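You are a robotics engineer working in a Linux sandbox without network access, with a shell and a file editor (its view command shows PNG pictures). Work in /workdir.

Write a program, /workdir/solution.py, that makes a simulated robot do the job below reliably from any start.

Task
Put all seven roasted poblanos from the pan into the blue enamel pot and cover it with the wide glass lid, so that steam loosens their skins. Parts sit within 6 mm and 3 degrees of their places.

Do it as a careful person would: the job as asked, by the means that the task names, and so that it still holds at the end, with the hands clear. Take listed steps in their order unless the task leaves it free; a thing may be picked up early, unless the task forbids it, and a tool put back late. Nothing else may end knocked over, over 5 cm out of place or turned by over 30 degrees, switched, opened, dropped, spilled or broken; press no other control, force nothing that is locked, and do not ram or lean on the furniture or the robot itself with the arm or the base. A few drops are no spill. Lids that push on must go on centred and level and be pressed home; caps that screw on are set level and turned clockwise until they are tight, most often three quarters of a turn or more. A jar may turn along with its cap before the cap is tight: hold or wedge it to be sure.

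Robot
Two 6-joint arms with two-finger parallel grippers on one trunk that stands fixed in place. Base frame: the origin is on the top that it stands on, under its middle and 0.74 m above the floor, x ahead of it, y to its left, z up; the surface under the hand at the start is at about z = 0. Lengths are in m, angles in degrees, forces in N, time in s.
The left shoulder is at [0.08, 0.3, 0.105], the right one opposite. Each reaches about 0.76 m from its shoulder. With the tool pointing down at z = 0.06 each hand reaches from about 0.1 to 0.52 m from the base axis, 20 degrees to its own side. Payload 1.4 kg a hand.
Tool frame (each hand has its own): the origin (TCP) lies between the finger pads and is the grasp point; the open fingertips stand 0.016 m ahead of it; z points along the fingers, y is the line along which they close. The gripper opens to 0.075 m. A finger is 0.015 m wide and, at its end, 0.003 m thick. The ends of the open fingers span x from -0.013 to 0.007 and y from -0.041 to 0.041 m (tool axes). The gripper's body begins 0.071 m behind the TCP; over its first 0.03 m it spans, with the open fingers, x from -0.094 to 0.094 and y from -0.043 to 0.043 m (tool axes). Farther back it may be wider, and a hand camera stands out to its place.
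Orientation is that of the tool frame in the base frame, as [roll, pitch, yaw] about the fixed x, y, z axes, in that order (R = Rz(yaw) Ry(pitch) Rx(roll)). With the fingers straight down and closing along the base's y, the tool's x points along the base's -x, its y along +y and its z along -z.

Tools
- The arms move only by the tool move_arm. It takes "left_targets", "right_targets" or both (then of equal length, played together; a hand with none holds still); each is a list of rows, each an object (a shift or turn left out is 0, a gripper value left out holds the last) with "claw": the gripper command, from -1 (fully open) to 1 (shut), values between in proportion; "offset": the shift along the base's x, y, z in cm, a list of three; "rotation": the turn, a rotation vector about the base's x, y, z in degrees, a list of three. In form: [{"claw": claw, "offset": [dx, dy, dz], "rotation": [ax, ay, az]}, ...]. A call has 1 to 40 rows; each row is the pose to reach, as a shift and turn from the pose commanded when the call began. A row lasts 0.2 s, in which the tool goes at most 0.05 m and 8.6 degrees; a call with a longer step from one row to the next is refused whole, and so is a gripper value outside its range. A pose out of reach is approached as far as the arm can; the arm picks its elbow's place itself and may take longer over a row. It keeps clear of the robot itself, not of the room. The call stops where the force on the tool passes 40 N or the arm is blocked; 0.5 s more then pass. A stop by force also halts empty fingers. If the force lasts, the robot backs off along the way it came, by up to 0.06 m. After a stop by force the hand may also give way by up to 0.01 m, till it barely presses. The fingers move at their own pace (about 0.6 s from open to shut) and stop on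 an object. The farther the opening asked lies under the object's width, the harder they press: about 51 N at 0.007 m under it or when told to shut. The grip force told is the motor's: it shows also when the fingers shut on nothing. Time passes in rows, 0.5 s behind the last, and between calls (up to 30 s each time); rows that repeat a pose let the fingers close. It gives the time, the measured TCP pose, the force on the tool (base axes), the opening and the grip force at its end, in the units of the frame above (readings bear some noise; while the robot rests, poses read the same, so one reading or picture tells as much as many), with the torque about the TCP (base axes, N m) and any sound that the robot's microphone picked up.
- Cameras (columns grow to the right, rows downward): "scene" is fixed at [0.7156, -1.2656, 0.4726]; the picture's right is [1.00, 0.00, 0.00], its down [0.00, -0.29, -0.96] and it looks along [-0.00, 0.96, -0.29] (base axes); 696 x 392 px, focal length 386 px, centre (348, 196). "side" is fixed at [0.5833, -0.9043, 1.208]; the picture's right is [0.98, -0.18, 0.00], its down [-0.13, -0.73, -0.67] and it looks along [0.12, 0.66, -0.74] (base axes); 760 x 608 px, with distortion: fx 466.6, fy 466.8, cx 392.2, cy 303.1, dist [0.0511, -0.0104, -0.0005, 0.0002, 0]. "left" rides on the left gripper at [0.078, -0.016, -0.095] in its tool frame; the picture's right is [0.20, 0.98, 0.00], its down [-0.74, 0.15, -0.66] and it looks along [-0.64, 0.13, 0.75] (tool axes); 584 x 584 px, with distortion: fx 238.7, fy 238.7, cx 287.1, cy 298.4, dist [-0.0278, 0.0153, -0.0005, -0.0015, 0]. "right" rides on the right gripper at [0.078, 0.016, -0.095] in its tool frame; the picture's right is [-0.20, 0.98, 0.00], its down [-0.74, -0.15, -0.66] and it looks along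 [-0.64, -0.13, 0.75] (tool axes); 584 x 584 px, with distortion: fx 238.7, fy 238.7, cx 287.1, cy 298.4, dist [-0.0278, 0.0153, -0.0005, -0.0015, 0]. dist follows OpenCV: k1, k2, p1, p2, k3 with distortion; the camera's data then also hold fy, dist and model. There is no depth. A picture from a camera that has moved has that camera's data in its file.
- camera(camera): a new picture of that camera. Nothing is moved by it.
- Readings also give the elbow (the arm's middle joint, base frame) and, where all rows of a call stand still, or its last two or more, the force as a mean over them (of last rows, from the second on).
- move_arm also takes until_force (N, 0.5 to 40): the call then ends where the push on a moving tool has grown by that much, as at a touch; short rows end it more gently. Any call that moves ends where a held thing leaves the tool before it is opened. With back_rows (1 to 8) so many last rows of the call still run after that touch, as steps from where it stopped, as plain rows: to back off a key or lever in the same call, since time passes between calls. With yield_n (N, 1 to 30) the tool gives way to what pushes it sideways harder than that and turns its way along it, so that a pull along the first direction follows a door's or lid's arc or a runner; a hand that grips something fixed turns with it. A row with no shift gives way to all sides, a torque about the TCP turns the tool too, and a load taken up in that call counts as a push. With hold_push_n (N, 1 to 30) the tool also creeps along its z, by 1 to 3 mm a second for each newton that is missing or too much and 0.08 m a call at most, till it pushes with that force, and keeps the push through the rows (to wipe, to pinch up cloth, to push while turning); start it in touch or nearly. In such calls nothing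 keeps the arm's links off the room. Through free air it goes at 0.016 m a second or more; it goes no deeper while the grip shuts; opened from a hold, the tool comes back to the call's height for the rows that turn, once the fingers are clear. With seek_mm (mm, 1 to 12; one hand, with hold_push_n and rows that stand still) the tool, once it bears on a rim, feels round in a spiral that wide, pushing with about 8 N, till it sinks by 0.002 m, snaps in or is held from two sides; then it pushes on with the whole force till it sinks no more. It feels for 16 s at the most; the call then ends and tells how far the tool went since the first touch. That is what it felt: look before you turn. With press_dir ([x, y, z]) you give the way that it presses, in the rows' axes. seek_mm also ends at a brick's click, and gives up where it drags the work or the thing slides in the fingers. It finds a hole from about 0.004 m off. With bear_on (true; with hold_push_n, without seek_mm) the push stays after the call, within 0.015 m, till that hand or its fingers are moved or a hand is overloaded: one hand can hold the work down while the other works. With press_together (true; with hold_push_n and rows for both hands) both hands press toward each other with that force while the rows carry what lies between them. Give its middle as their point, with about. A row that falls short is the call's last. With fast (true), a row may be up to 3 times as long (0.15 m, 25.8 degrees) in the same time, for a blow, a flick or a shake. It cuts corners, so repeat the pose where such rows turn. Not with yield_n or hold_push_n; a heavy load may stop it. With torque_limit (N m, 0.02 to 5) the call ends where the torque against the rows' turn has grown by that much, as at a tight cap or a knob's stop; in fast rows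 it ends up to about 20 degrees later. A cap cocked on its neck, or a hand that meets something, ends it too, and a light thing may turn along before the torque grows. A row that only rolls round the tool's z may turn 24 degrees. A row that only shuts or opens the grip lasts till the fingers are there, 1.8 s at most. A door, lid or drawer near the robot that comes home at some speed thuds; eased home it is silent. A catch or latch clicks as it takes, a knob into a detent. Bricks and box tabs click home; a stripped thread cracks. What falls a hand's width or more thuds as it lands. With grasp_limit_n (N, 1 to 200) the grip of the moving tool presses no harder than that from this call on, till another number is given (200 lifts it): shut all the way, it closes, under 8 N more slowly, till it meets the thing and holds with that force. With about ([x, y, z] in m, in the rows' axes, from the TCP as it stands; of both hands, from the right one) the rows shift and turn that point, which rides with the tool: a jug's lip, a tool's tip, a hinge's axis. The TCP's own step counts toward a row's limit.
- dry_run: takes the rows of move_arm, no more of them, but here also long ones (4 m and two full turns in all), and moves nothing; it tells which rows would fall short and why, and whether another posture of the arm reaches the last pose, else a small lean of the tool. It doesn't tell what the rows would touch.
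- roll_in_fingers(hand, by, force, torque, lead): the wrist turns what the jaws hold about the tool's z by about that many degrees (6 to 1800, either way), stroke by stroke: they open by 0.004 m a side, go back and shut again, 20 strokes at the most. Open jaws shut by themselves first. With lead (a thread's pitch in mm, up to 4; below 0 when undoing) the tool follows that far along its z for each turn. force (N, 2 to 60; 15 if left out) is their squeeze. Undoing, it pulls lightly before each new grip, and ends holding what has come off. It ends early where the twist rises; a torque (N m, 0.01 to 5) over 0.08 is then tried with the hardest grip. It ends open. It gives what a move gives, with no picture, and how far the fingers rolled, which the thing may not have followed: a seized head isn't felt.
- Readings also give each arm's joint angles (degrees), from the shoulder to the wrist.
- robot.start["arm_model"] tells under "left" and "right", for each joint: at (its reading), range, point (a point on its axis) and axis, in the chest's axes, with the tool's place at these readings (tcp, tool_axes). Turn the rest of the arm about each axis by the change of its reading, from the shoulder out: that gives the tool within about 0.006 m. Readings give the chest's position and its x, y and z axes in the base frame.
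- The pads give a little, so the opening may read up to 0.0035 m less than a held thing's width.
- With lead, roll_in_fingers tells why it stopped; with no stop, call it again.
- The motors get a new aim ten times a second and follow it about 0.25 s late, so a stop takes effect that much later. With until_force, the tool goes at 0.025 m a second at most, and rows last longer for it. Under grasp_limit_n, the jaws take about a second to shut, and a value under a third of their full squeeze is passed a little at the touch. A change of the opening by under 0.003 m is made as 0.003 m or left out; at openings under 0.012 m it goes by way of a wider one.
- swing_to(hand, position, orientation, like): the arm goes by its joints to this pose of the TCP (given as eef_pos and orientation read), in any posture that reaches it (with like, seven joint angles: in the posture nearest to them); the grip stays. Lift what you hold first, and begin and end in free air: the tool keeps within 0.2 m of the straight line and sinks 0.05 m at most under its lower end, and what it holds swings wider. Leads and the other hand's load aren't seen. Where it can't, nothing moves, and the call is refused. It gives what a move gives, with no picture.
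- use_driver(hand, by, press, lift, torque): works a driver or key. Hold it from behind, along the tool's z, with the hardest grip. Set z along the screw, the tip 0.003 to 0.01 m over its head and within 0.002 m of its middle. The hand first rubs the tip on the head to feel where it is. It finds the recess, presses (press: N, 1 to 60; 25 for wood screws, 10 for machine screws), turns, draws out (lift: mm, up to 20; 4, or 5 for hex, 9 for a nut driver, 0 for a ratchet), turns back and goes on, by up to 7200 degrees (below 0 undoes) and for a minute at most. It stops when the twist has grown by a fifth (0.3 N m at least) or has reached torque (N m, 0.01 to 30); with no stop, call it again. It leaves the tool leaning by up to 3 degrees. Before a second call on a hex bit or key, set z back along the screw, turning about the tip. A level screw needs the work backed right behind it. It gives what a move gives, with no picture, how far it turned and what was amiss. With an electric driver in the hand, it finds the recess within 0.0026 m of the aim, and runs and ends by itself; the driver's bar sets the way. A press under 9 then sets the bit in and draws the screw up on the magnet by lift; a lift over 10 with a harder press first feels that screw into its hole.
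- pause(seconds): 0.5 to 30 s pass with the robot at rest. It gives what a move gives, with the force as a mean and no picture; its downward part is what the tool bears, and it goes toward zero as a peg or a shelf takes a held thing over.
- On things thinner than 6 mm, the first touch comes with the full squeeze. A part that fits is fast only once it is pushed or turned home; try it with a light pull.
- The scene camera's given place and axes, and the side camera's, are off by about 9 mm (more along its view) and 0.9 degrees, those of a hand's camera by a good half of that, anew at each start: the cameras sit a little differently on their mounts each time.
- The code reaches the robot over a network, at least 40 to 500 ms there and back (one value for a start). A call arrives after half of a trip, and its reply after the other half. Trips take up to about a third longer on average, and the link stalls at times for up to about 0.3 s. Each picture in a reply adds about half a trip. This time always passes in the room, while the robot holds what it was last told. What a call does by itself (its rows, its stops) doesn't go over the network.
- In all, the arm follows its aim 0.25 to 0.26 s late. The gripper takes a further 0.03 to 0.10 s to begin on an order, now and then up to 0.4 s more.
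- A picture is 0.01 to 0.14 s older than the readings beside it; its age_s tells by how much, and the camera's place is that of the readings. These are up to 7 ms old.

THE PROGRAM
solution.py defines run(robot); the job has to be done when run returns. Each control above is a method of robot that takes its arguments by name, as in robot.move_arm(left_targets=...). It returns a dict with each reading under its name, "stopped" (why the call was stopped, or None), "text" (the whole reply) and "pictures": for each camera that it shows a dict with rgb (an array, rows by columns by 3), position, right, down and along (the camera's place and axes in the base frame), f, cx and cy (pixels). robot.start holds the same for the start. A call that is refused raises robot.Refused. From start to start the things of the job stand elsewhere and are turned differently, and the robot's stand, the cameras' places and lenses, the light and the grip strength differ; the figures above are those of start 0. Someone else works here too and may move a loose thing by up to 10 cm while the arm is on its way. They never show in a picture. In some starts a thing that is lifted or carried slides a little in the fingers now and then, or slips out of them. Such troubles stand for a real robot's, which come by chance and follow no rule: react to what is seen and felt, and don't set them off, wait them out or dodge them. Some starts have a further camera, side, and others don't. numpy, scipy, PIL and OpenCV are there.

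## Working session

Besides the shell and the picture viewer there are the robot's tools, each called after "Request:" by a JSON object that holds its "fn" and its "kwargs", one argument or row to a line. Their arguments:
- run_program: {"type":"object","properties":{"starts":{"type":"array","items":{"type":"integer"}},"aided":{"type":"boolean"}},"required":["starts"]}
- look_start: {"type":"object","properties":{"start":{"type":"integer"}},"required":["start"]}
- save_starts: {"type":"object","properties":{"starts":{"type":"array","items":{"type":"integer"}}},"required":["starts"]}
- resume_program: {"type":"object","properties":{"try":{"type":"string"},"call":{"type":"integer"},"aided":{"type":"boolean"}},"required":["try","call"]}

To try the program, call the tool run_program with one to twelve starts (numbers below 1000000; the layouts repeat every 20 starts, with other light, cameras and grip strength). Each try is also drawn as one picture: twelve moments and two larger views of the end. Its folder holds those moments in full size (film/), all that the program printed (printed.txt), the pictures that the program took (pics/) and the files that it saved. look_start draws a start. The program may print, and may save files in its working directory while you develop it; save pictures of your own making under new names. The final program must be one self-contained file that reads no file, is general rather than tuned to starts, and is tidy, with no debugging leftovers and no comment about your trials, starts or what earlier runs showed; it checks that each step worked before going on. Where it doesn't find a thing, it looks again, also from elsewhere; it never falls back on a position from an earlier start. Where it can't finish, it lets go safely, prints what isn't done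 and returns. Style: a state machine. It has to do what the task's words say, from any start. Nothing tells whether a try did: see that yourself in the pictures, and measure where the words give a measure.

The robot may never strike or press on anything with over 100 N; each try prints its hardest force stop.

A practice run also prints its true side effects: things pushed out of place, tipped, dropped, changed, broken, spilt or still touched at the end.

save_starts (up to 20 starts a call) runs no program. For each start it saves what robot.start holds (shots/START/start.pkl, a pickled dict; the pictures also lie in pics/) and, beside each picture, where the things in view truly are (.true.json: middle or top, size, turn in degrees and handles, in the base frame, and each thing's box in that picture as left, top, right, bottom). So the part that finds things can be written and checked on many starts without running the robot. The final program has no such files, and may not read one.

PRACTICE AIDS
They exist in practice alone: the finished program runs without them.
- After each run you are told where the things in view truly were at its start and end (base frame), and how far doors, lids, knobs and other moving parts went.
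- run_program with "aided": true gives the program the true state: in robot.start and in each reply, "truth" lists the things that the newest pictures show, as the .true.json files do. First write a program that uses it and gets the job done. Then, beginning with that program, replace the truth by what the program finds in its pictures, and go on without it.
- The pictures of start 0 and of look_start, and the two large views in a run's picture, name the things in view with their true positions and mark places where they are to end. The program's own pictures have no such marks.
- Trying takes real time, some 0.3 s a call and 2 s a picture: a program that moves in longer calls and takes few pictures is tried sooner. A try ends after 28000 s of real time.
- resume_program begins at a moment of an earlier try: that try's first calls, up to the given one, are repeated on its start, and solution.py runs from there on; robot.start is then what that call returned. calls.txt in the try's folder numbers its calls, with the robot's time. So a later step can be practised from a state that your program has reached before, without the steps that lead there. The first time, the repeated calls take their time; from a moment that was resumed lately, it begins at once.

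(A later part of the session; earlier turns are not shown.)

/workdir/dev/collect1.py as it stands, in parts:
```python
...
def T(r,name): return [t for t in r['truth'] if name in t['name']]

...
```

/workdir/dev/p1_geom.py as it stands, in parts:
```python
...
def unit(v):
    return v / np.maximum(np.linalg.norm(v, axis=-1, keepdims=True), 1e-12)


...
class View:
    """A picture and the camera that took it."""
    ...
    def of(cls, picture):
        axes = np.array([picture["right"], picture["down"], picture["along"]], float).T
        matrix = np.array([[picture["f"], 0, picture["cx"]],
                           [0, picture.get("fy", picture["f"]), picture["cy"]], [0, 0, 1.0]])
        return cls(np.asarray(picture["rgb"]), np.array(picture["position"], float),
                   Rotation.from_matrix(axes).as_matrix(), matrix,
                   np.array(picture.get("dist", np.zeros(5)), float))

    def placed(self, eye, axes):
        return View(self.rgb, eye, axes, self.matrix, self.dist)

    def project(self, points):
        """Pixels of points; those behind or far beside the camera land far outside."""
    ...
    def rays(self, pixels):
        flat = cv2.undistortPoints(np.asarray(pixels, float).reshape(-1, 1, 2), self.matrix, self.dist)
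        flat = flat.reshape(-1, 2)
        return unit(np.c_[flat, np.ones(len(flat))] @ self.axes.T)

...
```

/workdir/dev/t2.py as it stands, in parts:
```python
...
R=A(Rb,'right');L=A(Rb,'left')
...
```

Request:
{"fn": "run_program", "kwargs": {
  "starts": [0,1,3,4,9,10,12,17],
  "aided": true
}}

```text
start 0: the program ran to its end; ended at 78 s after 56 calls; force stops 0; side effects: none; picture: runs/005_start0/film.png
truly, at the start (base frame, m): blue enamel pot middle [0.348, -0.022, 0.055], turned 166.0 degrees; roasted poblano middle [0.492, -0.303, 0.021], turned -157.0 degrees; roasted poblano middle [0.416, -0.286, 0.021], turned 11.0 degrees; roasted poblano middle [0.336, -0.298, 0.021], turned -160.0 degrees; roasted poblano middle [0.257, -0.295, 0.021], turned -170.0 degrees; roasted poblano middle [0.456, -0.429, 0.021], turned 26.0 degrees; roasted poblano middle [0.369, -0.441, 0.021], turned -171.0 degrees; roasted poblano middle [0.286, -0.423, 0.021], turned 21.0 degrees; wide glass lid middle [0.373, 0.321, 0.03], turned 94.0 degrees; mill spindle middle [0.255, -0.598, 0.098], turned 90.0 degrees; spindle block middle [0.255, -0.62, 0.019], turned 90.0 degrees; crank washer middle [0.255, -0.648, 0.039], turned 90.0 degrees; clay dish middle [0.11, -0.605, 0.019], turned 90.0 degrees; nylon bush middle [0.195, -0.702, 0.012], turned 90.0 degrees; roasting pan middle [0.373, -0.364, 0.007], turned 88.0 degrees; wing nut middle [0.275, -0.75, 0.01], turned -170.0 degrees
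truly, at the end (base frame, m): blue enamel pot middle [0.348, -0.022, 0.055], turned 166.0 degrees; roasted poblano middle [0.492, -0.303, 0.021], turned -157.0 degrees; roasted poblano middle [0.416, -0.286, 0.021], turned 11.0 degrees; roasted poblano middle [0.336, -0.298, 0.021], turned -160.0 degrees; roasted poblano middle [0.257, -0.295, 0.021], turned -170.0 degrees; roasted poblano middle [0.456, -0.429, 0.021], turned 26.0 degrees; roasted poblano middle [0.369, -0.441, 0.021], turned -171.0 degrees; roasted poblano middle [0.286, -0.423, 0.021], turned 21.0 degrees; wide glass lid middle [0.349, -0.024, 0.132], turned 41.0 degrees; roasting pan middle [0.373, -0.364, 0.007], turned 88.0 degrees; mill spindle middle [0.255, -0.598, 0.098], turned 90.0 degrees
gaze 3.1 [  5. -36. 102.  84.  90. -23.] [ 0.208 -0.306  0.246] [ 0.093 -0.329  0.29 ] over 0.9
gaze 1.0 [-24. -29.  96.  84.  86. -17.] [0.218 0.372 0.256] [0.107 0.338 0.303] over 0.4
gaze 1.0 [ 47.  -0.  69.  84.  90. -17.] [ 0.27  -0.091  0.281] [ 0.197 -0.179  0.33 ] over 0.4
gaze 0.8 [ -4. -12.  79.  84.  57. -71.] [ 0.33  -0.262  0.299] [ 0.265 -0.367  0.317] over 0.8
[{'name': 'wide glass lid', 'centre': [0.349, -0.017, 0.154], 'size': [0.29, 0.29, 0.06], 'yaw': 41.0, 'tilt': 4, 'foot_top_z': [0.114, 0.194], 'handles': [[0.35, -0.018, 0.176]]}] [ 0.348 -0.022  0.055]
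[{'name': 'wide glass lid', 'centre': [0.349, -0.021, 0.154], 'size': [0.29, 0.29, 0.06], 'yaw': 41.0, 'tilt': 3, 'foot_top_z': [0.116, 0.192], 'handles': [[0.349, -0.022, 0.176]]}] [ 0.348 -0.022  0.055]
0.175 [ 0.3427 -0.0372  0.1593] [6.5, -5.6, 3.1] [([0.35, -0.024, 0.132], 0)]
0.16 [ 0.3426 -0.0369  0.1588] [4.4, -4.3, 6.0] [([0.35, -0.024, 0.132], 0)]
0.15 [ 0.3428 -0.0366  0.1582] [3.0, -4.3, 7.7] [([0.35, -0.024, 0.132], 0)]
end [([0.349, -0.024, 0.132], 0)] [ 0.348 -0.022  0.055]

start 1: the program ran to its end; ended at 86 s after 56 calls; force stops 0; side effects: none; picture: runs/005_start1/film.png
truly, at the start (base frame, m): blue enamel pot middle [0.4, 0.13, 0.055], turned 165.0 degrees; roasted poblano middle [0.536, -0.136, 0.021], turned -155.0 degrees; roasted poblano middle [0.459, -0.121, 0.021], turned 13.0 degrees; roasted poblano middle [0.379, -0.136, 0.021], turned -158.0 degrees; roasted poblano middle [0.3, -0.136, 0.021], turned -168.0 degrees; roasted poblano middle [0.504, -0.262, 0.021], turned 28.0 degrees; roasted poblano middle [0.417, -0.278, 0.021], turned -169.0 degrees; roasted poblano middle [0.334, -0.263, 0.021], turned 23.0 degrees; wide glass lid middle [0.427, 0.466, 0.03], turned 90.0 degrees; roasting pan middle [0.419, -0.2, 0.007], turned 90.0 degrees; mill spindle middle [0.305, -0.448, 0.098], turned 90.0 degrees; spindle block middle [0.305, -0.47, 0.019], turned 90.0 degrees; clay dish middle [0.16, -0.455, 0.019], turned 90.0 degrees; nylon bush middle [0.245, -0.552, 0.012], turned 90.0 degrees; feed worm middle [0.255, -0.615, 0.017], turned 90.0 degrees; crank grip middle [0.193, -0.64, 0.021], turned 90.0 degrees
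truly, at the end (base frame, m): blue enamel pot middle [0.4, 0.13, 0.055], turned 165.0 degrees; roasted poblano middle [0.536, -0.136, 0.021], turned -155.0 degrees; roasted poblano middle [0.459, -0.121, 0.021], turned 13.0 degrees; roasted poblano middle [0.379, -0.136, 0.021], turned -158.0 degrees; roasted poblano middle [0.3, -0.136, 0.021], turned -168.0 degrees; roasted poblano middle [0.504, -0.262, 0.021], turned 28.0 degrees; roasted poblano middle [0.417, -0.278, 0.021], turned -169.0 degrees; roasted poblano middle [0.334, -0.263, 0.021], turned 23.0 degrees; wide glass lid middle [0.401, 0.13, 0.132], turned 40.0 degrees; roasting pan middle [0.419, -0.2, 0.007], turned 90.0 degrees; mill spindle middle [0.305, -0.448, 0.098], turned 90.0 degrees
gaze 3.1 [  4. -36. 102.  84.  90. -23.] [ 0.207 -0.307  0.246] [ 0.093 -0.33   0.289] over 0.9
gaze 1.0 [-24. -29.  96.  84.  86. -17.] [0.218 0.372 0.256] [0.107 0.338 0.302] over 0.4
gaze 1.3 [ 53.  31.  34.  83.  90. -13.] [0.334 0.048 0.259] [ 0.264 -0.046  0.299] over 0.2
gaze 0.2 [ 30.  13.  51.  84.  67. -53.] [ 0.368 -0.085  0.306] [ 0.337 -0.202  0.331] over 0.3
[{'name': 'wide glass lid', 'centre': [0.398, 0.132, 0.151], 'size': [0.29, 0.29, 0.06], 'yaw': 40.0, 'tilt': 4, 'foot_top_z': [0.107, 0.194], 'handles': [[0.399, 0.131, 0.173]]}] [0.4   0.13  0.055]
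[{'name': 'wide glass lid', 'centre': [0.4, 0.131, 0.148], 'size': [0.29, 0.29, 0.06], 'yaw': 40.0, 'tilt': 4, 'foot_top_z': [0.106, 0.19], 'handles': [[0.401, 0.13, 0.17]]}] [0.4   0.13  0.055]
0.175 [0.4031 0.1264 0.157 ] [7.5, -2.8, 0.6] [([0.401, 0.13, 0.132], 0)]
0.16 [0.4027 0.1265 0.1565] [5.5, -2.0, 4.0] [([0.401, 0.13, 0.132], 0)]
0.15 [0.4024 0.1263 0.156 ] [3.2, -0.4, 7.1] [([0.401, 0.13, 0.132], 0)]
end [([0.401, 0.13, 0.132], 0)] [0.4   0.13  0.055]

start 3: the program ran to its end; ended at 68 s after 56 calls; force stops 0; side effects: none; picture: runs/005_start3/film.png
truly, at the start (base frame, m): blue enamel pot middle [0.286, 0.088, 0.055], turned 180.0 degrees; roasted poblano middle [0.452, -0.197, 0.021], turned -156.0 degrees; roasted poblano middle [0.376, -0.182, 0.021], turned 13.0 degrees; roasted poblano middle [0.296, -0.197, 0.021], turned -159.0 degrees; roasted poblano middle [0.216, -0.197, 0.021], turned -169.0 degrees; roasted poblano middle [0.42, -0.323, 0.021], turned 28.0 degrees; roasted poblano middle [0.333, -0.339, 0.021], turned -170.0 degrees; roasted poblano middle [0.251, -0.323, 0.021], turned 23.0 degrees; wide glass lid middle [0.331, 0.428, 0.03], turned 86.0 degrees; roasting pan middle [0.335, -0.261, 0.007], turned 90.0 degrees; mill spindle middle [0.205, -0.498, 0.098], turned 90.0 degrees; spindle block middle [0.205, -0.52, 0.019], turned 90.0 degrees; crank washer middle [0.205, -0.548, 0.039], turned 90.0 degrees; clay dish middle [0.06, -0.505, 0.019], turned 90.0 degrees; nylon bush middle [0.145, -0.602, 0.012], turned 90.0 degrees
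truly, at the end (base frame, m): blue enamel pot middle [0.286, 0.088, 0.055], turned 180.0 degrees; roasted poblano middle [0.452, -0.197, 0.021], turned -156.0 degrees; roasted poblano middle [0.376, -0.182, 0.021], turned 13.0 degrees; roasted poblano middle [0.296, -0.197, 0.021], turned -159.0 degrees; roasted poblano middle [0.216, -0.197, 0.021], turned -169.0 degrees; roasted poblano middle [0.42, -0.323, 0.021], turned 28.0 degrees; roasted poblano middle [0.333, -0.339, 0.021], turned -170.0 degrees; roasted poblano middle [0.251, -0.323, 0.021], turned 23.0 degrees; wide glass lid middle [0.288, 0.085, 0.132], turned 18.0 degrees; roasting pan middle [0.335, -0.261, 0.007], turned 90.0 degrees; mill spindle middle [0.205, -0.498, 0.098], turned 90.0 degrees
gaze 3.1 [  5. -36. 102.  84.  90. -22.] [ 0.207 -0.305  0.246] [ 0.093 -0.33   0.289] over 0.9
gaze 1.0 [-24. -29.  96.  84.  87. -17.] [0.218 0.373 0.256] [0.107 0.338 0.302] over 0.4
gaze 1.0 [61. 11. 57. 84. 92. -6.] [ 0.237 -0.003  0.278] [ 0.171 -0.098  0.326] over 0.3
gaze 0.2 [ 37. -13.  76.  84.  69. -49.] [ 0.25  -0.122  0.308] [ 0.224 -0.241  0.334] over 0.2
[{'name': 'wide glass lid', 'centre': [0.284, 0.092, 0.158], 'size': [0.29, 0.29, 0.06], 'yaw': 19.0, 'tilt': 5, 'foot_top_z': [0.112, 0.204], 'handles': [[0.285, 0.091, 0.18]]}] [0.286 0.088 0.055]
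[{'name': 'wide glass lid', 'centre': [0.286, 0.088, 0.157], 'size': [0.29, 0.29, 0.06], 'yaw': 18.0, 'tilt': 4, 'foot_top_z': [0.114, 0.201], 'handles': [[0.287, 0.087, 0.179]]}] [0.286 0.088 0.055]
0.175 [0.29   0.0808 0.1658] [1.5, -0.3, -2.8] [([0.289, 0.085, 0.143], 4)]
0.16 [0.2882 0.0818 0.1544] [4.2, -2.6, 3.3] [([0.288, 0.085, 0.132], 0)]
0.15 [0.2881 0.0817 0.154 ] [1.9, -0.4, 8.5] [([0.288, 0.085, 0.132], 0)]
end [([0.288, 0.085, 0.132], 0)] [0.286 0.088 0.055]

start 4: the program ran to its end; ended at 67 s after 56 calls; force stops 0; side effects: none; picture: runs/005_start4/film.png
truly, at the start (base frame, m): blue enamel pot middle [0.343, 0.08, 0.055], turned 168.0 degrees; roasted poblano middle [0.494, -0.213, 0.021], turned -161.0 degrees; roasted poblano middle [0.419, -0.191, 0.021], turned 8.0 degrees; roasted poblano middle [0.338, -0.199, 0.021], turned -164.0 degrees; roasted poblano middle [0.259, -0.191, 0.021], turned -174.0 degrees; roasted poblano middle [0.45, -0.336, 0.021], turned 23.0 degrees; roasted poblano middle [0.363, -0.343, 0.021], turned -175.0 degrees; roasted poblano middle [0.282, -0.321, 0.021], turned 18.0 degrees; wide glass lid middle [0.387, 0.433, 0.03], turned 89.0 degrees; roasting pan middle [0.372, -0.266, 0.007], turned 85.0 degrees; mill spindle middle [0.255, -0.498, 0.098], turned 90.0 degrees; spindle block middle [0.255, -0.52, 0.019], turned 90.0 degrees; clay dish middle [0.11, -0.505, 0.019], turned 90.0 degrees; nylon bush middle [0.195, -0.602, 0.012], turned 90.0 degrees; wing nut middle [0.275, -0.65, 0.01], turned -170.0 degrees; corn husk tamale middle [0.301, 0.152, -0.284], turned 90.0 degrees
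truly, at the end (base frame, m): blue enamel pot middle [0.343, 0.08, 0.055], turned 168.0 degrees; roasted poblano middle [0.494, -0.213, 0.021], turned -161.0 degrees; roasted poblano middle [0.419, -0.191, 0.021], turned 8.0 degrees; roasted poblano middle [0.338, -0.199, 0.021], turned -164.0 degrees; roasted poblano middle [0.259, -0.191, 0.021], turned -174.0 degrees; roasted poblano middle [0.45, -0.336, 0.021], turned 23.0 degrees; roasted poblano middle [0.363, -0.343, 0.021], turned -175.0 degrees; roasted poblano middle [0.282, -0.321, 0.021], turned 18.0 degrees; wide glass lid middle [0.343, 0.079, 0.132], turned 29.0 degrees; roasting pan middle [0.372, -0.266, 0.007], turned 85.0 degrees; mill spindle middle [0.255, -0.498, 0.098], turned 90.0 degrees
gaze 3.1 [  4. -37. 102.  84.  90. -23.] [ 0.207 -0.306  0.245] [ 0.093 -0.329  0.289] over 0.9
gaze 1.0 [-24. -29.  96.  84.  87. -17.] [0.217 0.372 0.256] [0.107 0.338 0.302] over 0.4
gaze 1.0 [ 55.  16.  52.  84.  91. -11.] [ 0.281 -0.003  0.275] [ 0.213 -0.095  0.322] over 0.2
gaze 0.3 [ 26.  -4.  69.  84.  65. -56.] [ 0.312 -0.135  0.307] [ 0.279 -0.252  0.332] over 0.3
[{'name': 'wide glass lid', 'centre': [0.341, 0.084, 0.159], 'size': [0.29, 0.29, 0.06], 'yaw': 29.0, 'tilt': 4, 'foot_top_z': [0.117, 0.2], 'handles': [[0.342, 0.083, 0.18]]}] [0.343 0.08  0.055]
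[{'name': 'wide glass lid', 'centre': [0.343, 0.079, 0.156], 'size': [0.29, 0.29, 0.06], 'yaw': 29.0, 'tilt': 3, 'foot_top_z': [0.115, 0.196], 'handles': [[0.344, 0.078, 0.178]]}] [0.343 0.08  0.055]
0.175 [0.3437 0.0741 0.1653] [2.6, -1.6, -1.2] [([0.345, 0.078, 0.14], 3)]
0.16 [0.3415 0.0756 0.1569] [3.9, -1.0, 5.0] [([0.343, 0.079, 0.132], 0)]
0.15 [0.3414 0.0756 0.1565] [1.9, -0.2, 7.8] [([0.343, 0.079, 0.132], 0)]
end [([0.343, 0.079, 0.132], 0)] [0.343 0.08  0.055]

start 9: the program ran to its end; ended at 70 s after 56 calls; force stops 0; side effects: none; picture: runs/005_start9/film.png
truly, at the start (base frame, m): blue enamel pot middle [0.4, -0.02, 0.055], turned 165.0 degrees; roasted poblano middle [0.541, -0.293, 0.021], turned -156.0 degrees; roasted poblano middle [0.465, -0.277, 0.021], turned 13.0 degrees; roasted poblano middle [0.385, -0.292, 0.021], turned -159.0 degrees; roasted poblano middle [0.305, -0.292, 0.021], turned -169.0 degrees; roasted poblano middle [0.508, -0.419, 0.021], turned 28.0 degrees; roasted poblano middle [0.422, -0.434, 0.021], turned -170.0 degrees; roasted poblano middle [0.339, -0.419, 0.021], turned 23.0 degrees; wide glass lid middle [0.437, 0.326, 0.03], turned 95.0 degrees; roasting pan middle [0.424, -0.357, 0.007], turned 90.0 degrees; mill spindle middle [0.305, -0.598, 0.098], turned 90.0 degrees; spindle block middle [0.305, -0.62, 0.019], turned 90.0 degrees; crank washer middle [0.305, -0.648, 0.039], turned 90.0 degrees; clay dish middle [0.16, -0.605, 0.019], turned 90.0 degrees; slotted divider middle [0.369, 0.27, -0.31], turned 90.0 degrees; slotted divider middle [0.333, 0.27, -0.31], turned 90.0 degrees
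truly, at the end (base frame, m): blue enamel pot middle [0.4, -0.02, 0.055], turned 165.0 degrees; roasted poblano middle [0.541, -0.293, 0.021], turned -156.0 degrees; roasted poblano middle [0.465, -0.277, 0.021], turned 13.0 degrees; roasted poblano middle [0.385, -0.292, 0.021], turned -159.0 degrees; roasted poblano middle [0.305, -0.292, 0.021], turned -169.0 degrees; roasted poblano middle [0.508, -0.419, 0.021], turned 28.0 degrees; roasted poblano middle [0.422, -0.434, 0.021], turned -170.0 degrees; roasted poblano middle [0.339, -0.419, 0.021], turned 23.0 degrees; wide glass lid middle [0.401, -0.021, 0.132], turned 48.0 degrees; roasting pan middle [0.424, -0.357, 0.007], turned 90.0 degrees; mill spindle middle [0.305, -0.598, 0.098], turned 90.0 degrees
gaze 3.1 [  4. -37. 102.  84.  90. -23.] [ 0.207 -0.306  0.245] [ 0.093 -0.329  0.289] over 0.9
gaze 1.0 [-24. -29.  96.  84.  87. -17.] [0.218 0.372 0.256] [0.107 0.338 0.302] over 0.4
gaze 1.1 [ 43.   7.  61.  84.  89. -21.] [ 0.312 -0.082  0.28 ] [ 0.239 -0.169  0.329] over 0.4
gaze 0.7 [ -2.  -6.  73.  84.  53. -86.] [ 0.367 -0.245  0.312] [ 0.328 -0.362  0.329] over 0.6
[{'name': 'wide glass lid', 'centre': [0.395, -0.021, 0.158], 'size': [0.29, 0.29, 0.06], 'yaw': 48.0, 'tilt': 1, 'foot_top_z': [0.126, 0.191], 'handles': [[0.395, -0.021, 0.18]]}] [ 0.4   -0.02   0.055]
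[{'name': 'wide glass lid', 'centre': [0.399, -0.021, 0.152], 'size': [0.29, 0.29, 0.06], 'yaw': 48.0, 'tilt': 1, 'foot_top_z': [0.119, 0.185], 'handles': [[0.399, -0.022, 0.174]]}] [ 0.4   -0.02   0.055]
0.175 [ 0.4015 -0.0168  0.1656] [0.6, -0.5, -3.4] [([0.4, -0.021, 0.14], 2)]
0.16 [ 0.4018 -0.0167  0.1581] [1.3, -1.0, 1.3] [([0.401, -0.021, 0.133], 0)]
0.15 [ 0.4013 -0.0169  0.1573] [3.6, -4.3, 8.2] [([0.401, -0.021, 0.132], 0)]
end [([0.401, -0.021, 0.132], 0)] [ 0.4   -0.02   0.055]

start 10: the program ran to its end; ended at 74 s after 56 calls; force stops 0; side effects: none; picture: runs/005_start10/film.png
truly, at the start (base frame, m): blue enamel pot middle [0.26, 0.036, 0.055], turned 6.0 degrees; roasted poblano middle [0.483, -0.238, 0.021], turned -156.0 degrees; roasted poblano middle [0.407, -0.222, 0.021], turned 12.0 degrees; roasted poblano middle [0.326, -0.236, 0.021], turned -159.0 degrees; roasted poblano middle [0.247, -0.235, 0.021], turned -169.0 degrees; roasted poblano middle [0.449, -0.364, 0.021], turned 27.0 degrees; roasted poblano middle [0.362, -0.378, 0.021], turned -170.0 degrees; roasted poblano middle [0.28, -0.362, 0.021], turned 22.0 degrees; wide glass lid middle [0.405, 0.371, 0.03], turned 92.0 degrees; roasting pan middle [0.365, -0.301, 0.007], turned 89.0 degrees; mill spindle middle [0.255, -0.548, 0.098], turned 90.0 degrees; spindle block middle [0.255, -0.57, 0.019], turned 90.0 degrees; crank washer middle [0.255, -0.598, 0.039], turned 90.0 degrees; clay dish middle [0.11, -0.555, 0.019], turned 90.0 degrees; nylon bush middle [0.195, -0.652, 0.012], turned 90.0 degrees; wing nut middle [0.275, -0.7, 0.01], turned -170.0 degrees
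truly, at the end (base frame, m): blue enamel pot middle [0.26, 0.036, 0.055], turned 6.0 degrees; roasted poblano middle [0.483, -0.238, 0.021], turned -156.0 degrees; roasted poblano middle [0.407, -0.222, 0.021], turned 12.0 degrees; roasted poblano middle [0.326, -0.236, 0.021], turned -159.0 degrees; roasted poblano middle [0.247, -0.235, 0.021], turned -169.0 degrees; roasted poblano middle [0.449, -0.364, 0.021], turned 27.0 degrees; roasted poblano middle [0.362, -0.378, 0.021], turned -170.0 degrees; roasted poblano middle [0.28, -0.362, 0.021], turned 22.0 degrees; wide glass lid middle [0.26, 0.034, 0.132], turned 29.0 degrees; roasting pan middle [0.365, -0.301, 0.007], turned 89.0 degrees; mill spindle middle [0.255, -0.548, 0.098], turned 90.0 degrees
gaze 3.1 [  5. -36. 102.  84.  90. -23.] [ 0.208 -0.306  0.246] [ 0.093 -0.329  0.289] over 0.9
gaze 1.0 [-24. -29.  96.  84.  87. -17.] [0.218 0.372 0.256] [0.107 0.338 0.302] over 0.4
gaze 1.0 [60. -2. 70. 84. 92. -6.] [ 0.211 -0.055  0.28 ] [ 0.144 -0.148  0.329] over 0.3
gaze 0.4 [ 26. -26.  86.  84.  68. -54.] [ 0.231 -0.183  0.303] [ 0.189 -0.299  0.324] over 0.5
[{'name': 'wide glass lid', 'centre': [0.256, 0.04, 0.149], 'size': [0.29, 0.29, 0.06], 'yaw': 28.0, 'tilt': 6, 'foot_top_z': [0.099, 0.199], 'handles': [[0.256, 0.037, 0.171]]}] [0.26  0.036 0.055]
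[{'name': 'wide glass lid', 'centre': [0.259, 0.036, 0.15], 'size': [0.29, 0.29, 0.06], 'yaw': 28.0, 'tilt': 5, 'foot_top_z': [0.102, 0.198], 'handles': [[0.259, 0.034, 0.172]]}] [0.26  0.036 0.055]
0.175 [0.2726 0.047  0.1667] [2.0, -2.4, 0.6] [([0.26, 0.033, 0.139], 3)]
0.16 [0.271  0.0473 0.1622] [3.6, -0.6, 5.6] [([0.259, 0.034, 0.135], 1)]
0.15 [0.2713 0.0476 0.1586] [1.9, 0.4, 8.9] [([0.26, 0.034, 0.132], 0)]
end [([0.26, 0.034, 0.132], 0)] [0.26  0.036 0.055]

start 12: the program ran to its end; ended at 68 s after 56 calls; force stops 0; side effects: none; picture: runs/005_start12/film.png
truly, at the start (base frame, m): blue enamel pot middle [0.337, 0.084, 0.055], turned 169.0 degrees; roasted poblano middle [0.497, -0.194, 0.021], turned -154.0 degrees; roasted poblano middle [0.421, -0.181, 0.021], turned 14.0 degrees; roasted poblano middle [0.341, -0.198, 0.021], turned -157.0 degrees; roasted poblano middle [0.262, -0.2, 0.021], turned -167.0 degrees; roasted poblano middle [0.468, -0.322, 0.021], turned 29.0 degrees; roasted poblano middle [0.382, -0.339, 0.021], turned -168.0 degrees; roasted poblano middle [0.299, -0.326, 0.021], turned 24.0 degrees; wide glass lid middle [0.364, 0.423, 0.03], turned 94.0 degrees; roasting pan middle [0.382, -0.261, 0.007], turned 91.0 degrees; mill spindle middle [0.255, -0.498, 0.098], turned 90.0 degrees; spindle block middle [0.255, -0.52, 0.019], turned 90.0 degrees; clay dish middle [0.11, -0.505, 0.019], turned 90.0 degrees; nylon bush middle [0.195, -0.602, 0.012], turned 90.0 degrees; wing nut middle [0.275, -0.65, 0.01], turned -170.0 degrees; feed worm middle [0.205, -0.665, 0.017], turned 90.0 degrees
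truly, at the end (base frame, m): blue enamel pot middle [0.337, 0.084, 0.055], turned 169.0 degrees; roasted poblano middle [0.497, -0.194, 0.021], turned -154.0 degrees; roasted poblano middle [0.421, -0.181, 0.021], turned 14.0 degrees; roasted poblano middle [0.341, -0.198, 0.021], turned -157.0 degrees; roasted poblano middle [0.262, -0.2, 0.021], turned -167.0 degrees; roasted poblano middle [0.468, -0.322, 0.021], turned 29.0 degrees; roasted poblano middle [0.382, -0.339, 0.021], turned -168.0 degrees; roasted poblano middle [0.299, -0.326, 0.021], turned 24.0 degrees; wide glass lid middle [0.337, 0.082, 0.132], turned 32.0 degrees; roasting pan middle [0.382, -0.261, 0.007], turned 91.0 degrees; mill spindle middle [0.255, -0.498, 0.098], turned 90.0 degrees
gaze 3.1 [  4. -37. 102.  84.  90. -23.] [ 0.207 -0.306  0.245] [ 0.093 -0.33   0.29 ] over 0.9
gaze 1.0 [-24. -29.  96.  84.  86. -17.] [0.218 0.372 0.256] [0.107 0.338 0.302] over 0.4
gaze 1.0 [ 56.  16.  52.  84.  91. -10.] [ 0.276 -0.001  0.275] [ 0.209 -0.093  0.323] over 0.2
gaze 0.2 [ 28.  -5.  70.  84.  65. -55.] [ 0.305 -0.13   0.306] [ 0.274 -0.247  0.333] over 0.3
[{'name': 'wide glass lid', 'centre': [0.33, 0.085, 0.152], 'size': [0.29, 0.29, 0.06], 'yaw': 32.0, 'tilt': 5, 'foot_top_z': [0.107, 0.197], 'handles': [[0.331, 0.084, 0.174]]}] [0.337 0.084 0.055]
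[{'name': 'wide glass lid', 'centre': [0.336, 0.085, 0.148], 'size': [0.29, 0.29, 0.06], 'yaw': 32.0, 'tilt': 5, 'foot_top_z': [0.102, 0.193], 'handles': [[0.337, 0.083, 0.17]]}] [0.337 0.084 0.055]
0.175 [0.3491 0.083  0.1662] [3.2, -1.5, 1.0] [([0.34, 0.084, 0.139], 3)]
0.16 [0.3456 0.0811 0.1585] [3.2, -2.1, 5.7] [([0.337, 0.082, 0.132], 0)]
0.15 [0.3453 0.081  0.1581] [2.1, 0.3, 9.4] [([0.337, 0.082, 0.132], 0)]
end [([0.337, 0.082, 0.132], 0)] [0.337 0.084 0.055]

start 17: the program ran to its end; ended at 71 s after 56 calls; force stops 0; side effects: none; picture: runs/005_start17/film.png
truly, at the start (base frame, m): blue enamel pot middle [0.4, 0.13, 0.055], turned 165.0 degrees; roasted poblano middle [0.55, -0.155, 0.021], turned -159.0 degrees; roasted poblano middle [0.475, -0.135, 0.021], turned 9.0 degrees; roasted poblano middle [0.394, -0.145, 0.021], turned -162.0 degrees; roasted poblano middle [0.315, -0.14, 0.021], turned -172.0 degrees; roasted poblano middle [0.51, -0.279, 0.021], turned 24.0 degrees; roasted poblano middle [0.423, -0.289, 0.021], turned -173.0 degrees; roasted poblano middle [0.341, -0.269, 0.021], turned 19.0 degrees; wide glass lid middle [0.477, 0.489, 0.03], turned 0.0 degrees; roasting pan middle [0.43, -0.212, 0.007], turned 86.0 degrees; mill spindle middle [0.305, -0.448, 0.098], turned 90.0 degrees; spindle block middle [0.305, -0.47, 0.019], turned 90.0 degrees; crank washer middle [0.305, -0.498, 0.039], turned 90.0 degrees; clay dish middle [0.16, -0.455, 0.019], turned 90.0 degrees; nylon bush middle [0.245, -0.552, 0.012], turned 90.0 degrees; wing nut middle [0.325, -0.6, 0.01], turned -170.0 degrees
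truly, at the end (base frame, m): blue enamel pot middle [0.4, 0.13, 0.055], turned 165.0 degrees; roasted poblano middle [0.55, -0.155, 0.021], turned -159.0 degrees; roasted poblano middle [0.475, -0.135, 0.021], turned 9.0 degrees; roasted poblano middle [0.394, -0.145, 0.021], turned -162.0 degrees; roasted poblano middle [0.315, -0.14, 0.021], turned -172.0 degrees; roasted poblano middle [0.51, -0.279, 0.021], turned 24.0 degrees; roasted poblano middle [0.423, -0.289, 0.021], turned -173.0 degrees; roasted poblano middle [0.341, -0.269, 0.021], turned 19.0 degrees; wide glass lid middle [0.403, 0.13, 0.132], turned -51.0 degrees; roasting pan middle [0.43, -0.212, 0.007], turned 86.0 degrees; mill spindle middle [0.305, -0.448, 0.098], turned 90.0 degrees
gaze 3.1 [  4. -36. 102.  84.  90. -23.] [ 0.208 -0.306  0.246] [ 0.093 -0.33   0.289] over 0.9
gaze 1.0 [-24. -29.  96.  84.  86. -17.] [0.218 0.372 0.256] [0.107 0.338 0.302] over 0.4
gaze 1.3 [ 53.  31.  34.  83.  90. -13.] [0.334 0.049 0.259] [ 0.264 -0.046  0.299] over 0.2
gaze 0.2 [ 30.  13.  51.  84.  66. -53.] [ 0.369 -0.084  0.307] [ 0.337 -0.202  0.331] over 0.3
[{'name': 'wide glass lid', 'centre': [0.398, 0.129, 0.148], 'size': [0.29, 0.29, 0.06], 'yaw': -51.0, 'tilt': 4, 'foot_top_z': [0.103, 0.192], 'handles': [[0.4, 0.129, 0.17]]}] [0.4   0.13  0.055]
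[{'name': 'wide glass lid', 'centre': [0.4, 0.13, 0.143], 'size': [0.29, 0.29, 0.06], 'yaw': -51.0, 'tilt': 4, 'foot_top_z': [0.099, 0.186], 'handles': [[0.401, 0.129, 0.165]]}] [0.4   0.13  0.055]
0.175 [0.4043 0.1289 0.1603] [6.5, -3.9, 1.2] [([0.403, 0.129, 0.132], 0)]
0.16 [0.4039 0.1291 0.1594] [4.9, -3.0, 5.4] [([0.403, 0.13, 0.132], 0)]
0.15 [0.4037 0.1292 0.1589] [2.5, -3.3, 7.9] [([0.403, 0.13, 0.132], 0)]
end [([0.403, 0.13, 0.132], 0)] [0.4   0.13  0.055]
```

```bash
cd /workdir; python3 - <<'E'
import pickle,numpy as np,glob
np.set_printoptions(precision=2,suppress=True,linewidth=200)
for s in (0,1,3,4,9,10,12,17):
    Rl,Ll=pickle.load(open(f'runs/005_start{s}/log.pkl','rb'))
    q0,qc,q,qr=[np.degrees([l[i] for l in Rl]) for i in range(4)]
    e=qc-q; d=q-q0
    print(s,'+',np.array([e[d[:,j]>1.5,j].mean() for j in range(6)]),'sd',np.array([e[d[:,j]>1.5,j].std() for j in range(6)]),'-',np.array([e[d[:,j]<-1.5,j].mean() for j in range(6)]),'sd',np.array([e[d[:,j]<-1.5,j].std() for j in range(6)]),'ik-read',np.abs(q-qr).max(0).max().round(2))
Rl,Ll=pickle.load(open(f'runs/005_start4/log.pkl','rb'))
for l in Rl[:12]+Ll: print(np.degrees(l[2]-l[0]).round(1),np.degrees(l[1]-l[2]),(l[4]*1000).round(1),l[5])
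E
```

```text
0 + [0.66 0.77 0.7  0.65 0.97 1.15] sd [0.45 0.22 0.38 0.83 0.   0.35] - [-0.34 -0.48 -0.68 -0.31 -0.61 -0.79] sd [0.17 0.5  0.33 1.23 0.54 0.15] ik-read 0.14
1 + [0.45 0.94 0.43 0.71  nan 1.02] sd [0.17 0.61 0.4  0.5   nan 0.02] - [-0.23 -0.48 -0.58 -0.66 -1.02 -0.71] sd [0.03 0.5  1.06 0.31 0.   0.37] ik-read 0.24
3 + [0.3  0.84 0.49 0.79  nan 0.84] sd [0.18 0.2  0.14 0.08  nan 0.29] - [-0.28 -0.33 -0.96 -0.65 -1.15 -0.85] sd [0.31 0.35 0.29 0.27 0.   0.27] ik-read 0.18
4 + [0.28 0.72 0.69 0.45  nan 0.85] sd [0.43 0.4  0.5  0.8   nan 0.24] - [-0.3  -0.74 -0.53 -0.33 -1.03 -0.83] sd [0.24 0.53 0.95 0.54 0.   0.42] ik-read 0.15
9 + [0.56 0.73 0.77 0.53 1.1  0.57] sd [0.19 0.16 0.25 0.22 0.   0.11] - [-0.66 -0.67 -0.78 -0.78 -1.51 -0.65] sd [0.19 0.4  0.54 0.34 0.   0.42] ik-read 0.35
10 + [0.33 0.83 0.69 0.69  nan 0.88] sd [0.16 0.44 0.26 0.29  nan 0.09] - [-0.08 -0.39 -0.94 -0.74 -0.56 -0.77] sd [0.08 0.37 0.45 0.27 0.   0.27] ik-read 0.22
12 + [0.05 0.83 0.79 0.7   nan 0.87] sd [0.49 0.18 0.21 0.32  nan 0.1 ] - [-0.26 -0.51 -0.89 -0.81 -1.24 -0.85] sd [0.29 0.24 0.36 0.18 0.   0.45] ik-read 0.16
17 + [0.13 0.96 0.29 0.48 0.45 0.72] sd [0.33 0.57 0.62 0.76 0.01 0.36] - [-0.18 -0.34 -0.57 -0.68 -1.18 -0.87] sd [0.01 0.53 1.14 0.54 0.   0.18] ik-read 0.22
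[  2.6 -13.9 -10.7   1.8   0.2   2.1] [ 0.62 -0.91 -0.09  0.65  0.21  0.79] [ 5.  -3.4 -5. ] [0.1, -1.5, -1.4]
[  1.8 -48.7  38.4   2.2   0.7 -24.3] [-0.57  0.04  0.77 -1.05 -0.3  -1.61] [-3.7  1.4  2.2] [0.4, -1.1, 3.2]
[ 11.9  69.3 -44.5  -5.1   0.1 -52. ] [ 0.43  1.13 -1.67  0.7   0.61 -0.54] [-3.2 -2.4  0.1] [-6.5, -2.2, -2.8]
[-0.1  8.4 -4.3  3.  -0.1 -0.3] [ 0.22  0.68 -0.53  0.91 -0.08 -0.49] [ 1.9 -1.3  2.7] [-7.0, -2.9, -3.1]
[-0.   0.6  6.6 -5.4 -0.1 -0.1] [ 0.19  1.36 -0.19  0.03 -0.15 -0.51] [ 0.2 -1.8  9.3] [-0.6, 0.5, 1.3]
[ 0.2 -6.3 -5.6  3.8  0.4 -0.1] [ 0.32 -1.59  1.73 -0.76  0.5  -0.09] [ 3.2 -0.1 -4.3] [2.2, 0.1, -0.2]
[ 19.4 -37.4  46.8   0.7  -0.5  31.4] [-0.12 -1.    1.51 -1.29 -0.04  0.58] [1.2 0.9 2.9] [3.6, 1.2, 2.4]
[ -0.   -0.3  10.8 -10.5  -0.    0.2] [-0.1  -0.73  0.97 -1.02 -0.03  0.4 ] [0.3 0.3 1.7] [3.5, 1.9, 1.7]
[-0.2  0.1  8.3 -9.6 -0.   0. ] [ 0.09  0.67  0.44 -0.68 -0.02  0.39] [ 0.4 -0.5  4.4] [-0.2, 0.3, 1.5]
[  0.1  -0.4 -16.3  17.8   0.   -0.1] [-0.05 -0.38 -1.3   1.04 -0.04  0.44] [ 0.  -0.2 -6.9] [-0.2, -0.7, -2.7]
[-36.2  11.7 -14.    1.2   0.4 -34. ] [-0.06 -0.01 -0.02  0.54 -0.43 -0.76] [ 1.7 -0.8  0.1] [-4.9, 0.2, -2.8]
[-0.   0.   9.2 -8.9  0.  -0.3] [-0.03 -0.15  1.12 -0.78 -0.46 -0.43] [ 1.5 -1.1  4.5] [0.9, 0.1, 1.6]
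[ -5.5  -7.7 -10.    5.8   0.3  -5.4] [-0.12 -0.7  -0.03  0.24  0.59 -0.44] [ 2.3 -2.6 -4.1] [-0.2, -1.2, -1.7]
[-18.1 -46.4  27.9   0.8  -2.  -11.6] [-0.65  0.3   0.55 -0.29 -0.91 -0.68] [-1.3 -0.3  3.1] [1.4, -2.9, 3.2]
[  0.5  20.8  14.1 -24.    1.7  15.6] [ 0.36  1.4  -0.23 -0.97  0.71  0.65] [-5.4 -2.1  4.4] [-0.3, 1.1, 1.9]
[  0.1  14.5  -5.8 -11.3   0.3   0.3] [ 0.28  0.94 -0.99 -1.15  0.44  0.38] [-8.9 -2.9 -0.7] [-4.2, -0.6, -1.8]
[ -0.    2.5   8.4 -12.5  -0.   -0. ] [ 0.3   1.01  0.71 -1.32  0.46  0.39] [-0.9  0.5  8.3] [-0.4, 0.6, 2.3]
[ 0.1  0.   0.1 -0.3  0.1  0.1] [ 0.24  0.96  0.58 -1.04  0.34  0.34] [-0.5  0.6  7.6] [-0.5, 0.0, 4.3]
[  0.    1.4 -32.6  35.1   0.    0. ] [ 0.22 -0.71 -2.49 -0.2   0.31  0.32] [ -6.9  -2.1 -16.6] [-5.3, -3.0, -11.0]
[60.   1.2 -3.1  1.4 -0.1  0.5] [ 0.27 -0.42 -1.98 -0.6   0.43 -0.21] [ -5.8   4.8 -12.7] [-3.9, 4.8, -10.7]
[ 0.3  1.7 -0.1 -0.7  0.1  0.1] [ 0.42 -0.74 -1.16 -2.    0.28  0.15] [ -7.3   8.2 -11.6] [-2.7, 3.2, -7.4]
[ 0.4  0.5  0.1 -0.9  0.   0. ] [ 0.23 -0.63 -0.85 -2.11  0.25  0.37] [-7.7  7.4 -9.6] [-2.6, 3.8, -6.7]
[ 0.  -0.   3.5 -3.2  0.   0. ] [ 0.2  -1.47  0.21 -2.64  0.24  0.35] [-6.3  6.1 -9.7] [2.6, -1.6, -1.2]
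[-0.  -1.1  3.4 -2.4 -0.   0.2] [ 0.21 -0.93  1.04 -3.8   0.28  0.17] [-8.5  7.6 -3.1] [3.9, -1.0, 5.0]
[ 0.  -1.6  2.3 -2.3  0.   0. ] [ 0.19  0.39  1.39 -3.88  0.26  0.15] [-8.6  7.6  6.5] [1.9, -0.2, 7.8]
[ 0.  -0.   0.9 -2.9  0.   0. ] [ 0.17  0.42  0.45 -0.97  0.23  0.14] [-1.8  2.1  4.1] [0.8, 0.1, 1.8]
[  0.2   2.5 -16.6  12.6   0.    0. ] [-0.08  1.24 -1.05  1.22  0.2   0.1 ] [-0.6 -0.8  3.4] [-2.4, 4.0, -3.4]<stdin>:7: RuntimeWarning: Mean of empty slice.
numpy/_core/_methods.py:144: RuntimeWarning: invalid value encountered in scalar divide
  ret = ret.dtype.type(ret / rcount)
numpy/_core/_methods.py:222: RuntimeWarning: Degrees of freedom <= 0 for slice
  ret = _var(a, axis=axis, dtype=dtype, out=out, ddof=ddof,
numpy/_core/_methods.py:180: RuntimeWarning: invalid value encountered in divide
  arrmean = um.true_divide(arrmean, div, out=arrmean,
numpy/_core/_methods.py:214: RuntimeWarning: invalid value encountered in scalar divide
  ret = ret.dtype.type(ret / rcount)
```

```bash
cd /workdir; cat > dev/crop.py <<'E'
import sys,pickle,cv2,numpy as np
ims=[]
x0,x1,y0,y1,s=[float(a) for a in sys.argv[2].split(',')]; nc=int(sys.argv[3])
for n in sys.argv[1].split(','):
    r=pickle.load(open(f'runs/{n}.pkl','rb'))
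    im=list(r['pictures'].values())[0]['rgb'][int(y0):int(y1),int(x0):int(x1),::-1]
    im=cv2.resize(im,None,fx=s,fy=s,interpolation=cv2.INTER_CUBIC)
    cv2.putText(im,n,(5,20),0,0.6,(0,255,255),2); ims.append(im)
while len(ims)%nc: ims.append(ims[0]*0)
cv2.imwrite('dev/v.png',np.vstack([np.hstack(ims[i:i+nc]) for i in range(0,len(ims),nc)]))
E
python3 dev/crop.py 005_start4/obs0,005_start4/obs1,005_start4/obs9,005_start0/obs0,005_start9/obs3,005_start17/obs9 140,440,0,290,2 3
```

```text
(no output)
```

View /workdir/dev/v.png

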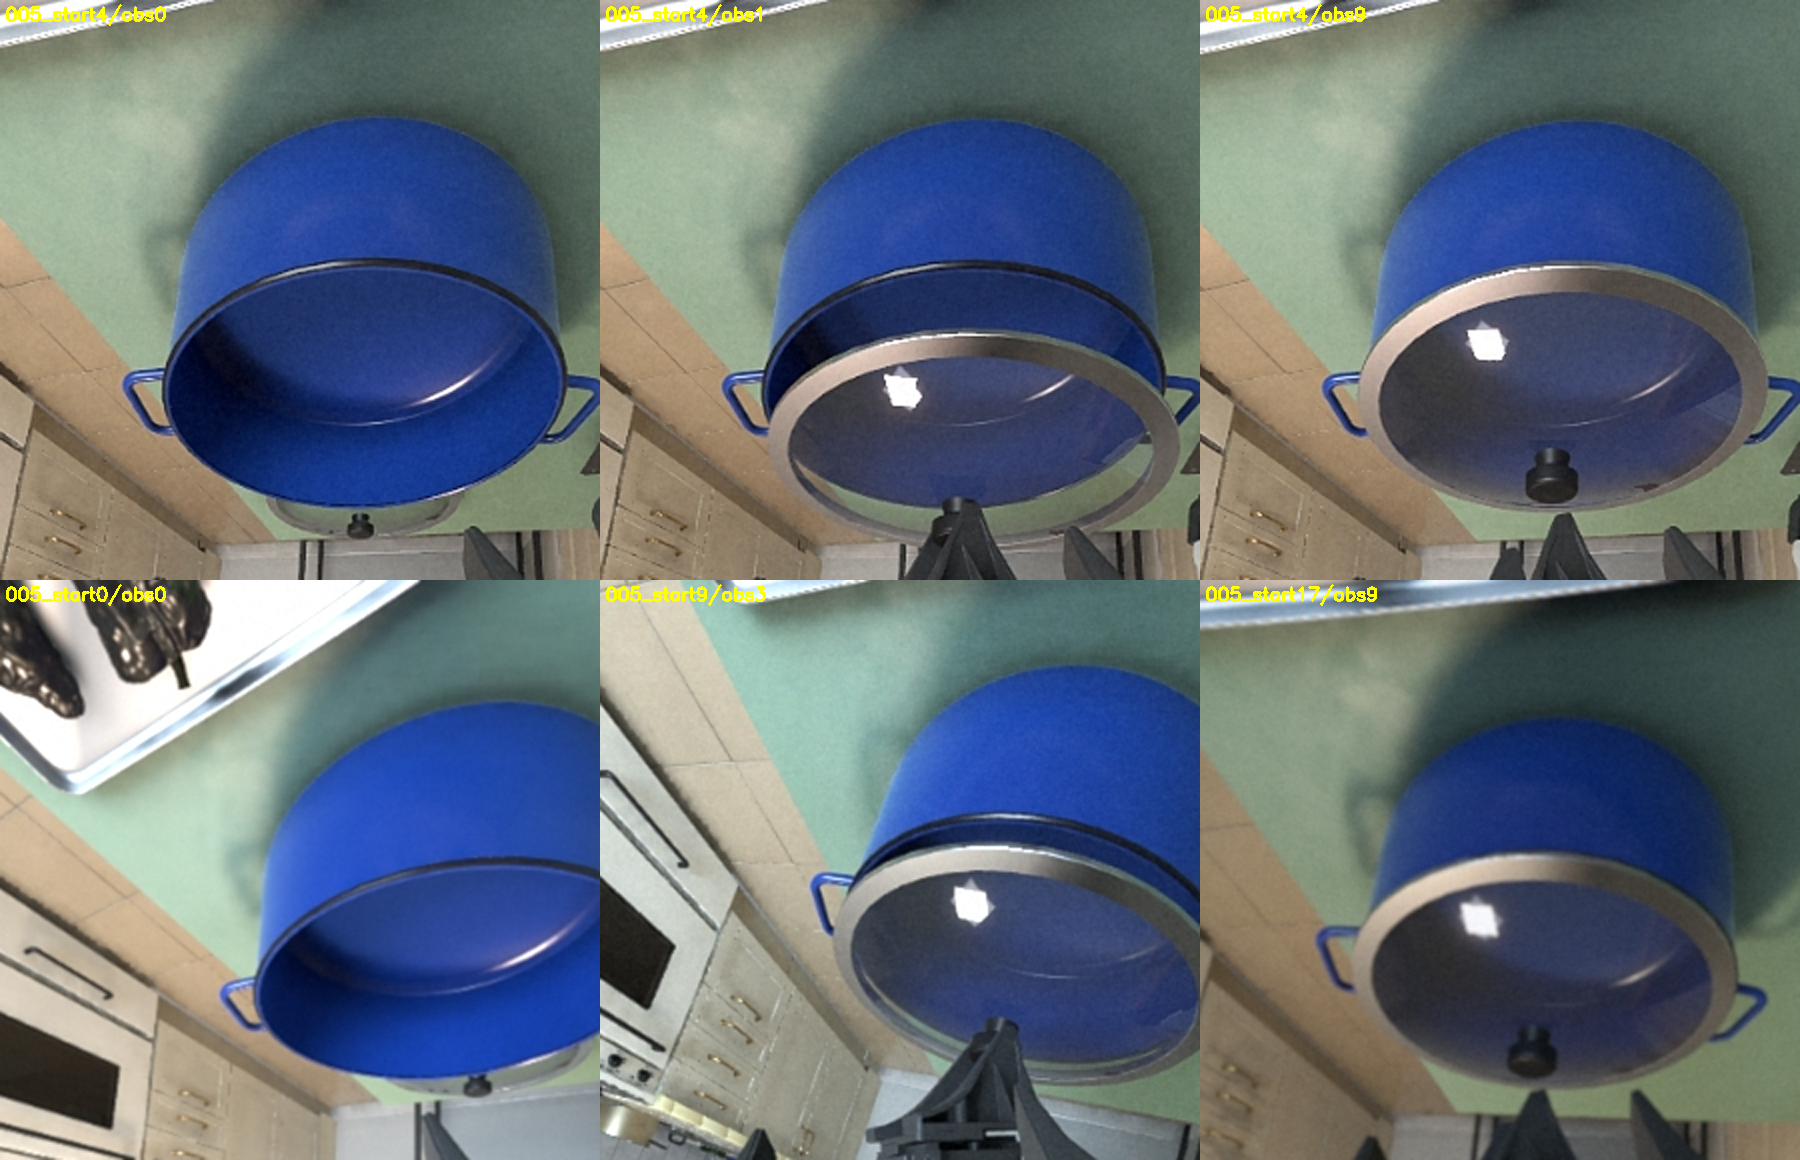

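```bash
cd /workdir; cat dev/p1_geom.py > dev/t3.py; cat >> dev/t3.py <<'E'
import pickle
from scipy.optimize import least_squares
np.set_printoptions(precision=4,suppress=True)
r=pickle.load(open('runs/004_start5/a.pkl','rb')); st=pickle.load(open('shots/5/start.pkl','rb'))
v=View.of(st['pictures']['right']); R=Rotation.from_euler('xyz',st['right_orientation'],degrees=True).as_matrix(); t=np.array(st['right_eef_pos'])
mc=R.T@(v.eye-t); mR=R.T@v.axes
ap=np.array([[0.006,0.039,0.016],[0.006,-0.039,0.016]]); px=np.array([[347.5,265],[205.5,292]])
s=least_squares(lambda d:(v.placed(mc+d,mR).project(ap)-px).ravel(),np.zeros(3)); print(s.x,s.fun)
w=v.placed(mc+s.x,mR)
def onplane(px,n,p0):
    d=w.rays(px); return w.eye+d*((p0-w.eye)@n/(d@n))[:,None]
Y=np.array([0,1.,0])
a=onplane([[345,268],[417,421],[385,470],[365,375]],Y,Y*0.0377); print(a)
b=onplane([[206.5,293],[148,422],[131,453],[215,305],[227,445]],Y,-Y*0.0377); print(b)
n=unit(np.cross(b[1]-b[0],Y))
print(onplane([[350,266],[372,297],[405,327],[478,387],[494,413],[417,421]],n,b[0]))
print(onplane([[203,294],[176,332],[117,402],[83,458],[73,478]],n,b[0]))
E
python3 dev/t3.py
```

```text
[-0.      0.0052  0.0087] [ 0.2337  1.3893 -0.2561 -1.5058]
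[[ 0.0047  0.0377  0.0168]
 [ 0.0247  0.0377 -0.0672]
 [-0.0412  0.0377 -0.0605]
 [-0.0265  0.0377 -0.0265]]
[[ 0.0058 -0.0377  0.0137]
 [ 0.0091 -0.0377 -0.0553]
 [ 0.0107 -0.0377 -0.0644]
 [-0.0049 -0.0377  0.0155]
 [-0.0538 -0.0377 -0.0427]]
[[ 0.0057  0.0402  0.0164]
 [ 0.007   0.0442 -0.0104]
 [ 0.0079  0.0507 -0.0295]
 [ 0.0091  0.0609 -0.0543]
 [ 0.0094  0.0605 -0.0613]
 [ 0.0095  0.0421 -0.0616]]
[[ 0.0059 -0.0396  0.0133]
 [ 0.0072 -0.0445 -0.0143]
 [ 0.0087 -0.0544 -0.047 ]
 [ 0.0096 -0.0545 -0.0644]
 [ 0.0098 -0.0537 -0.0693]]
```

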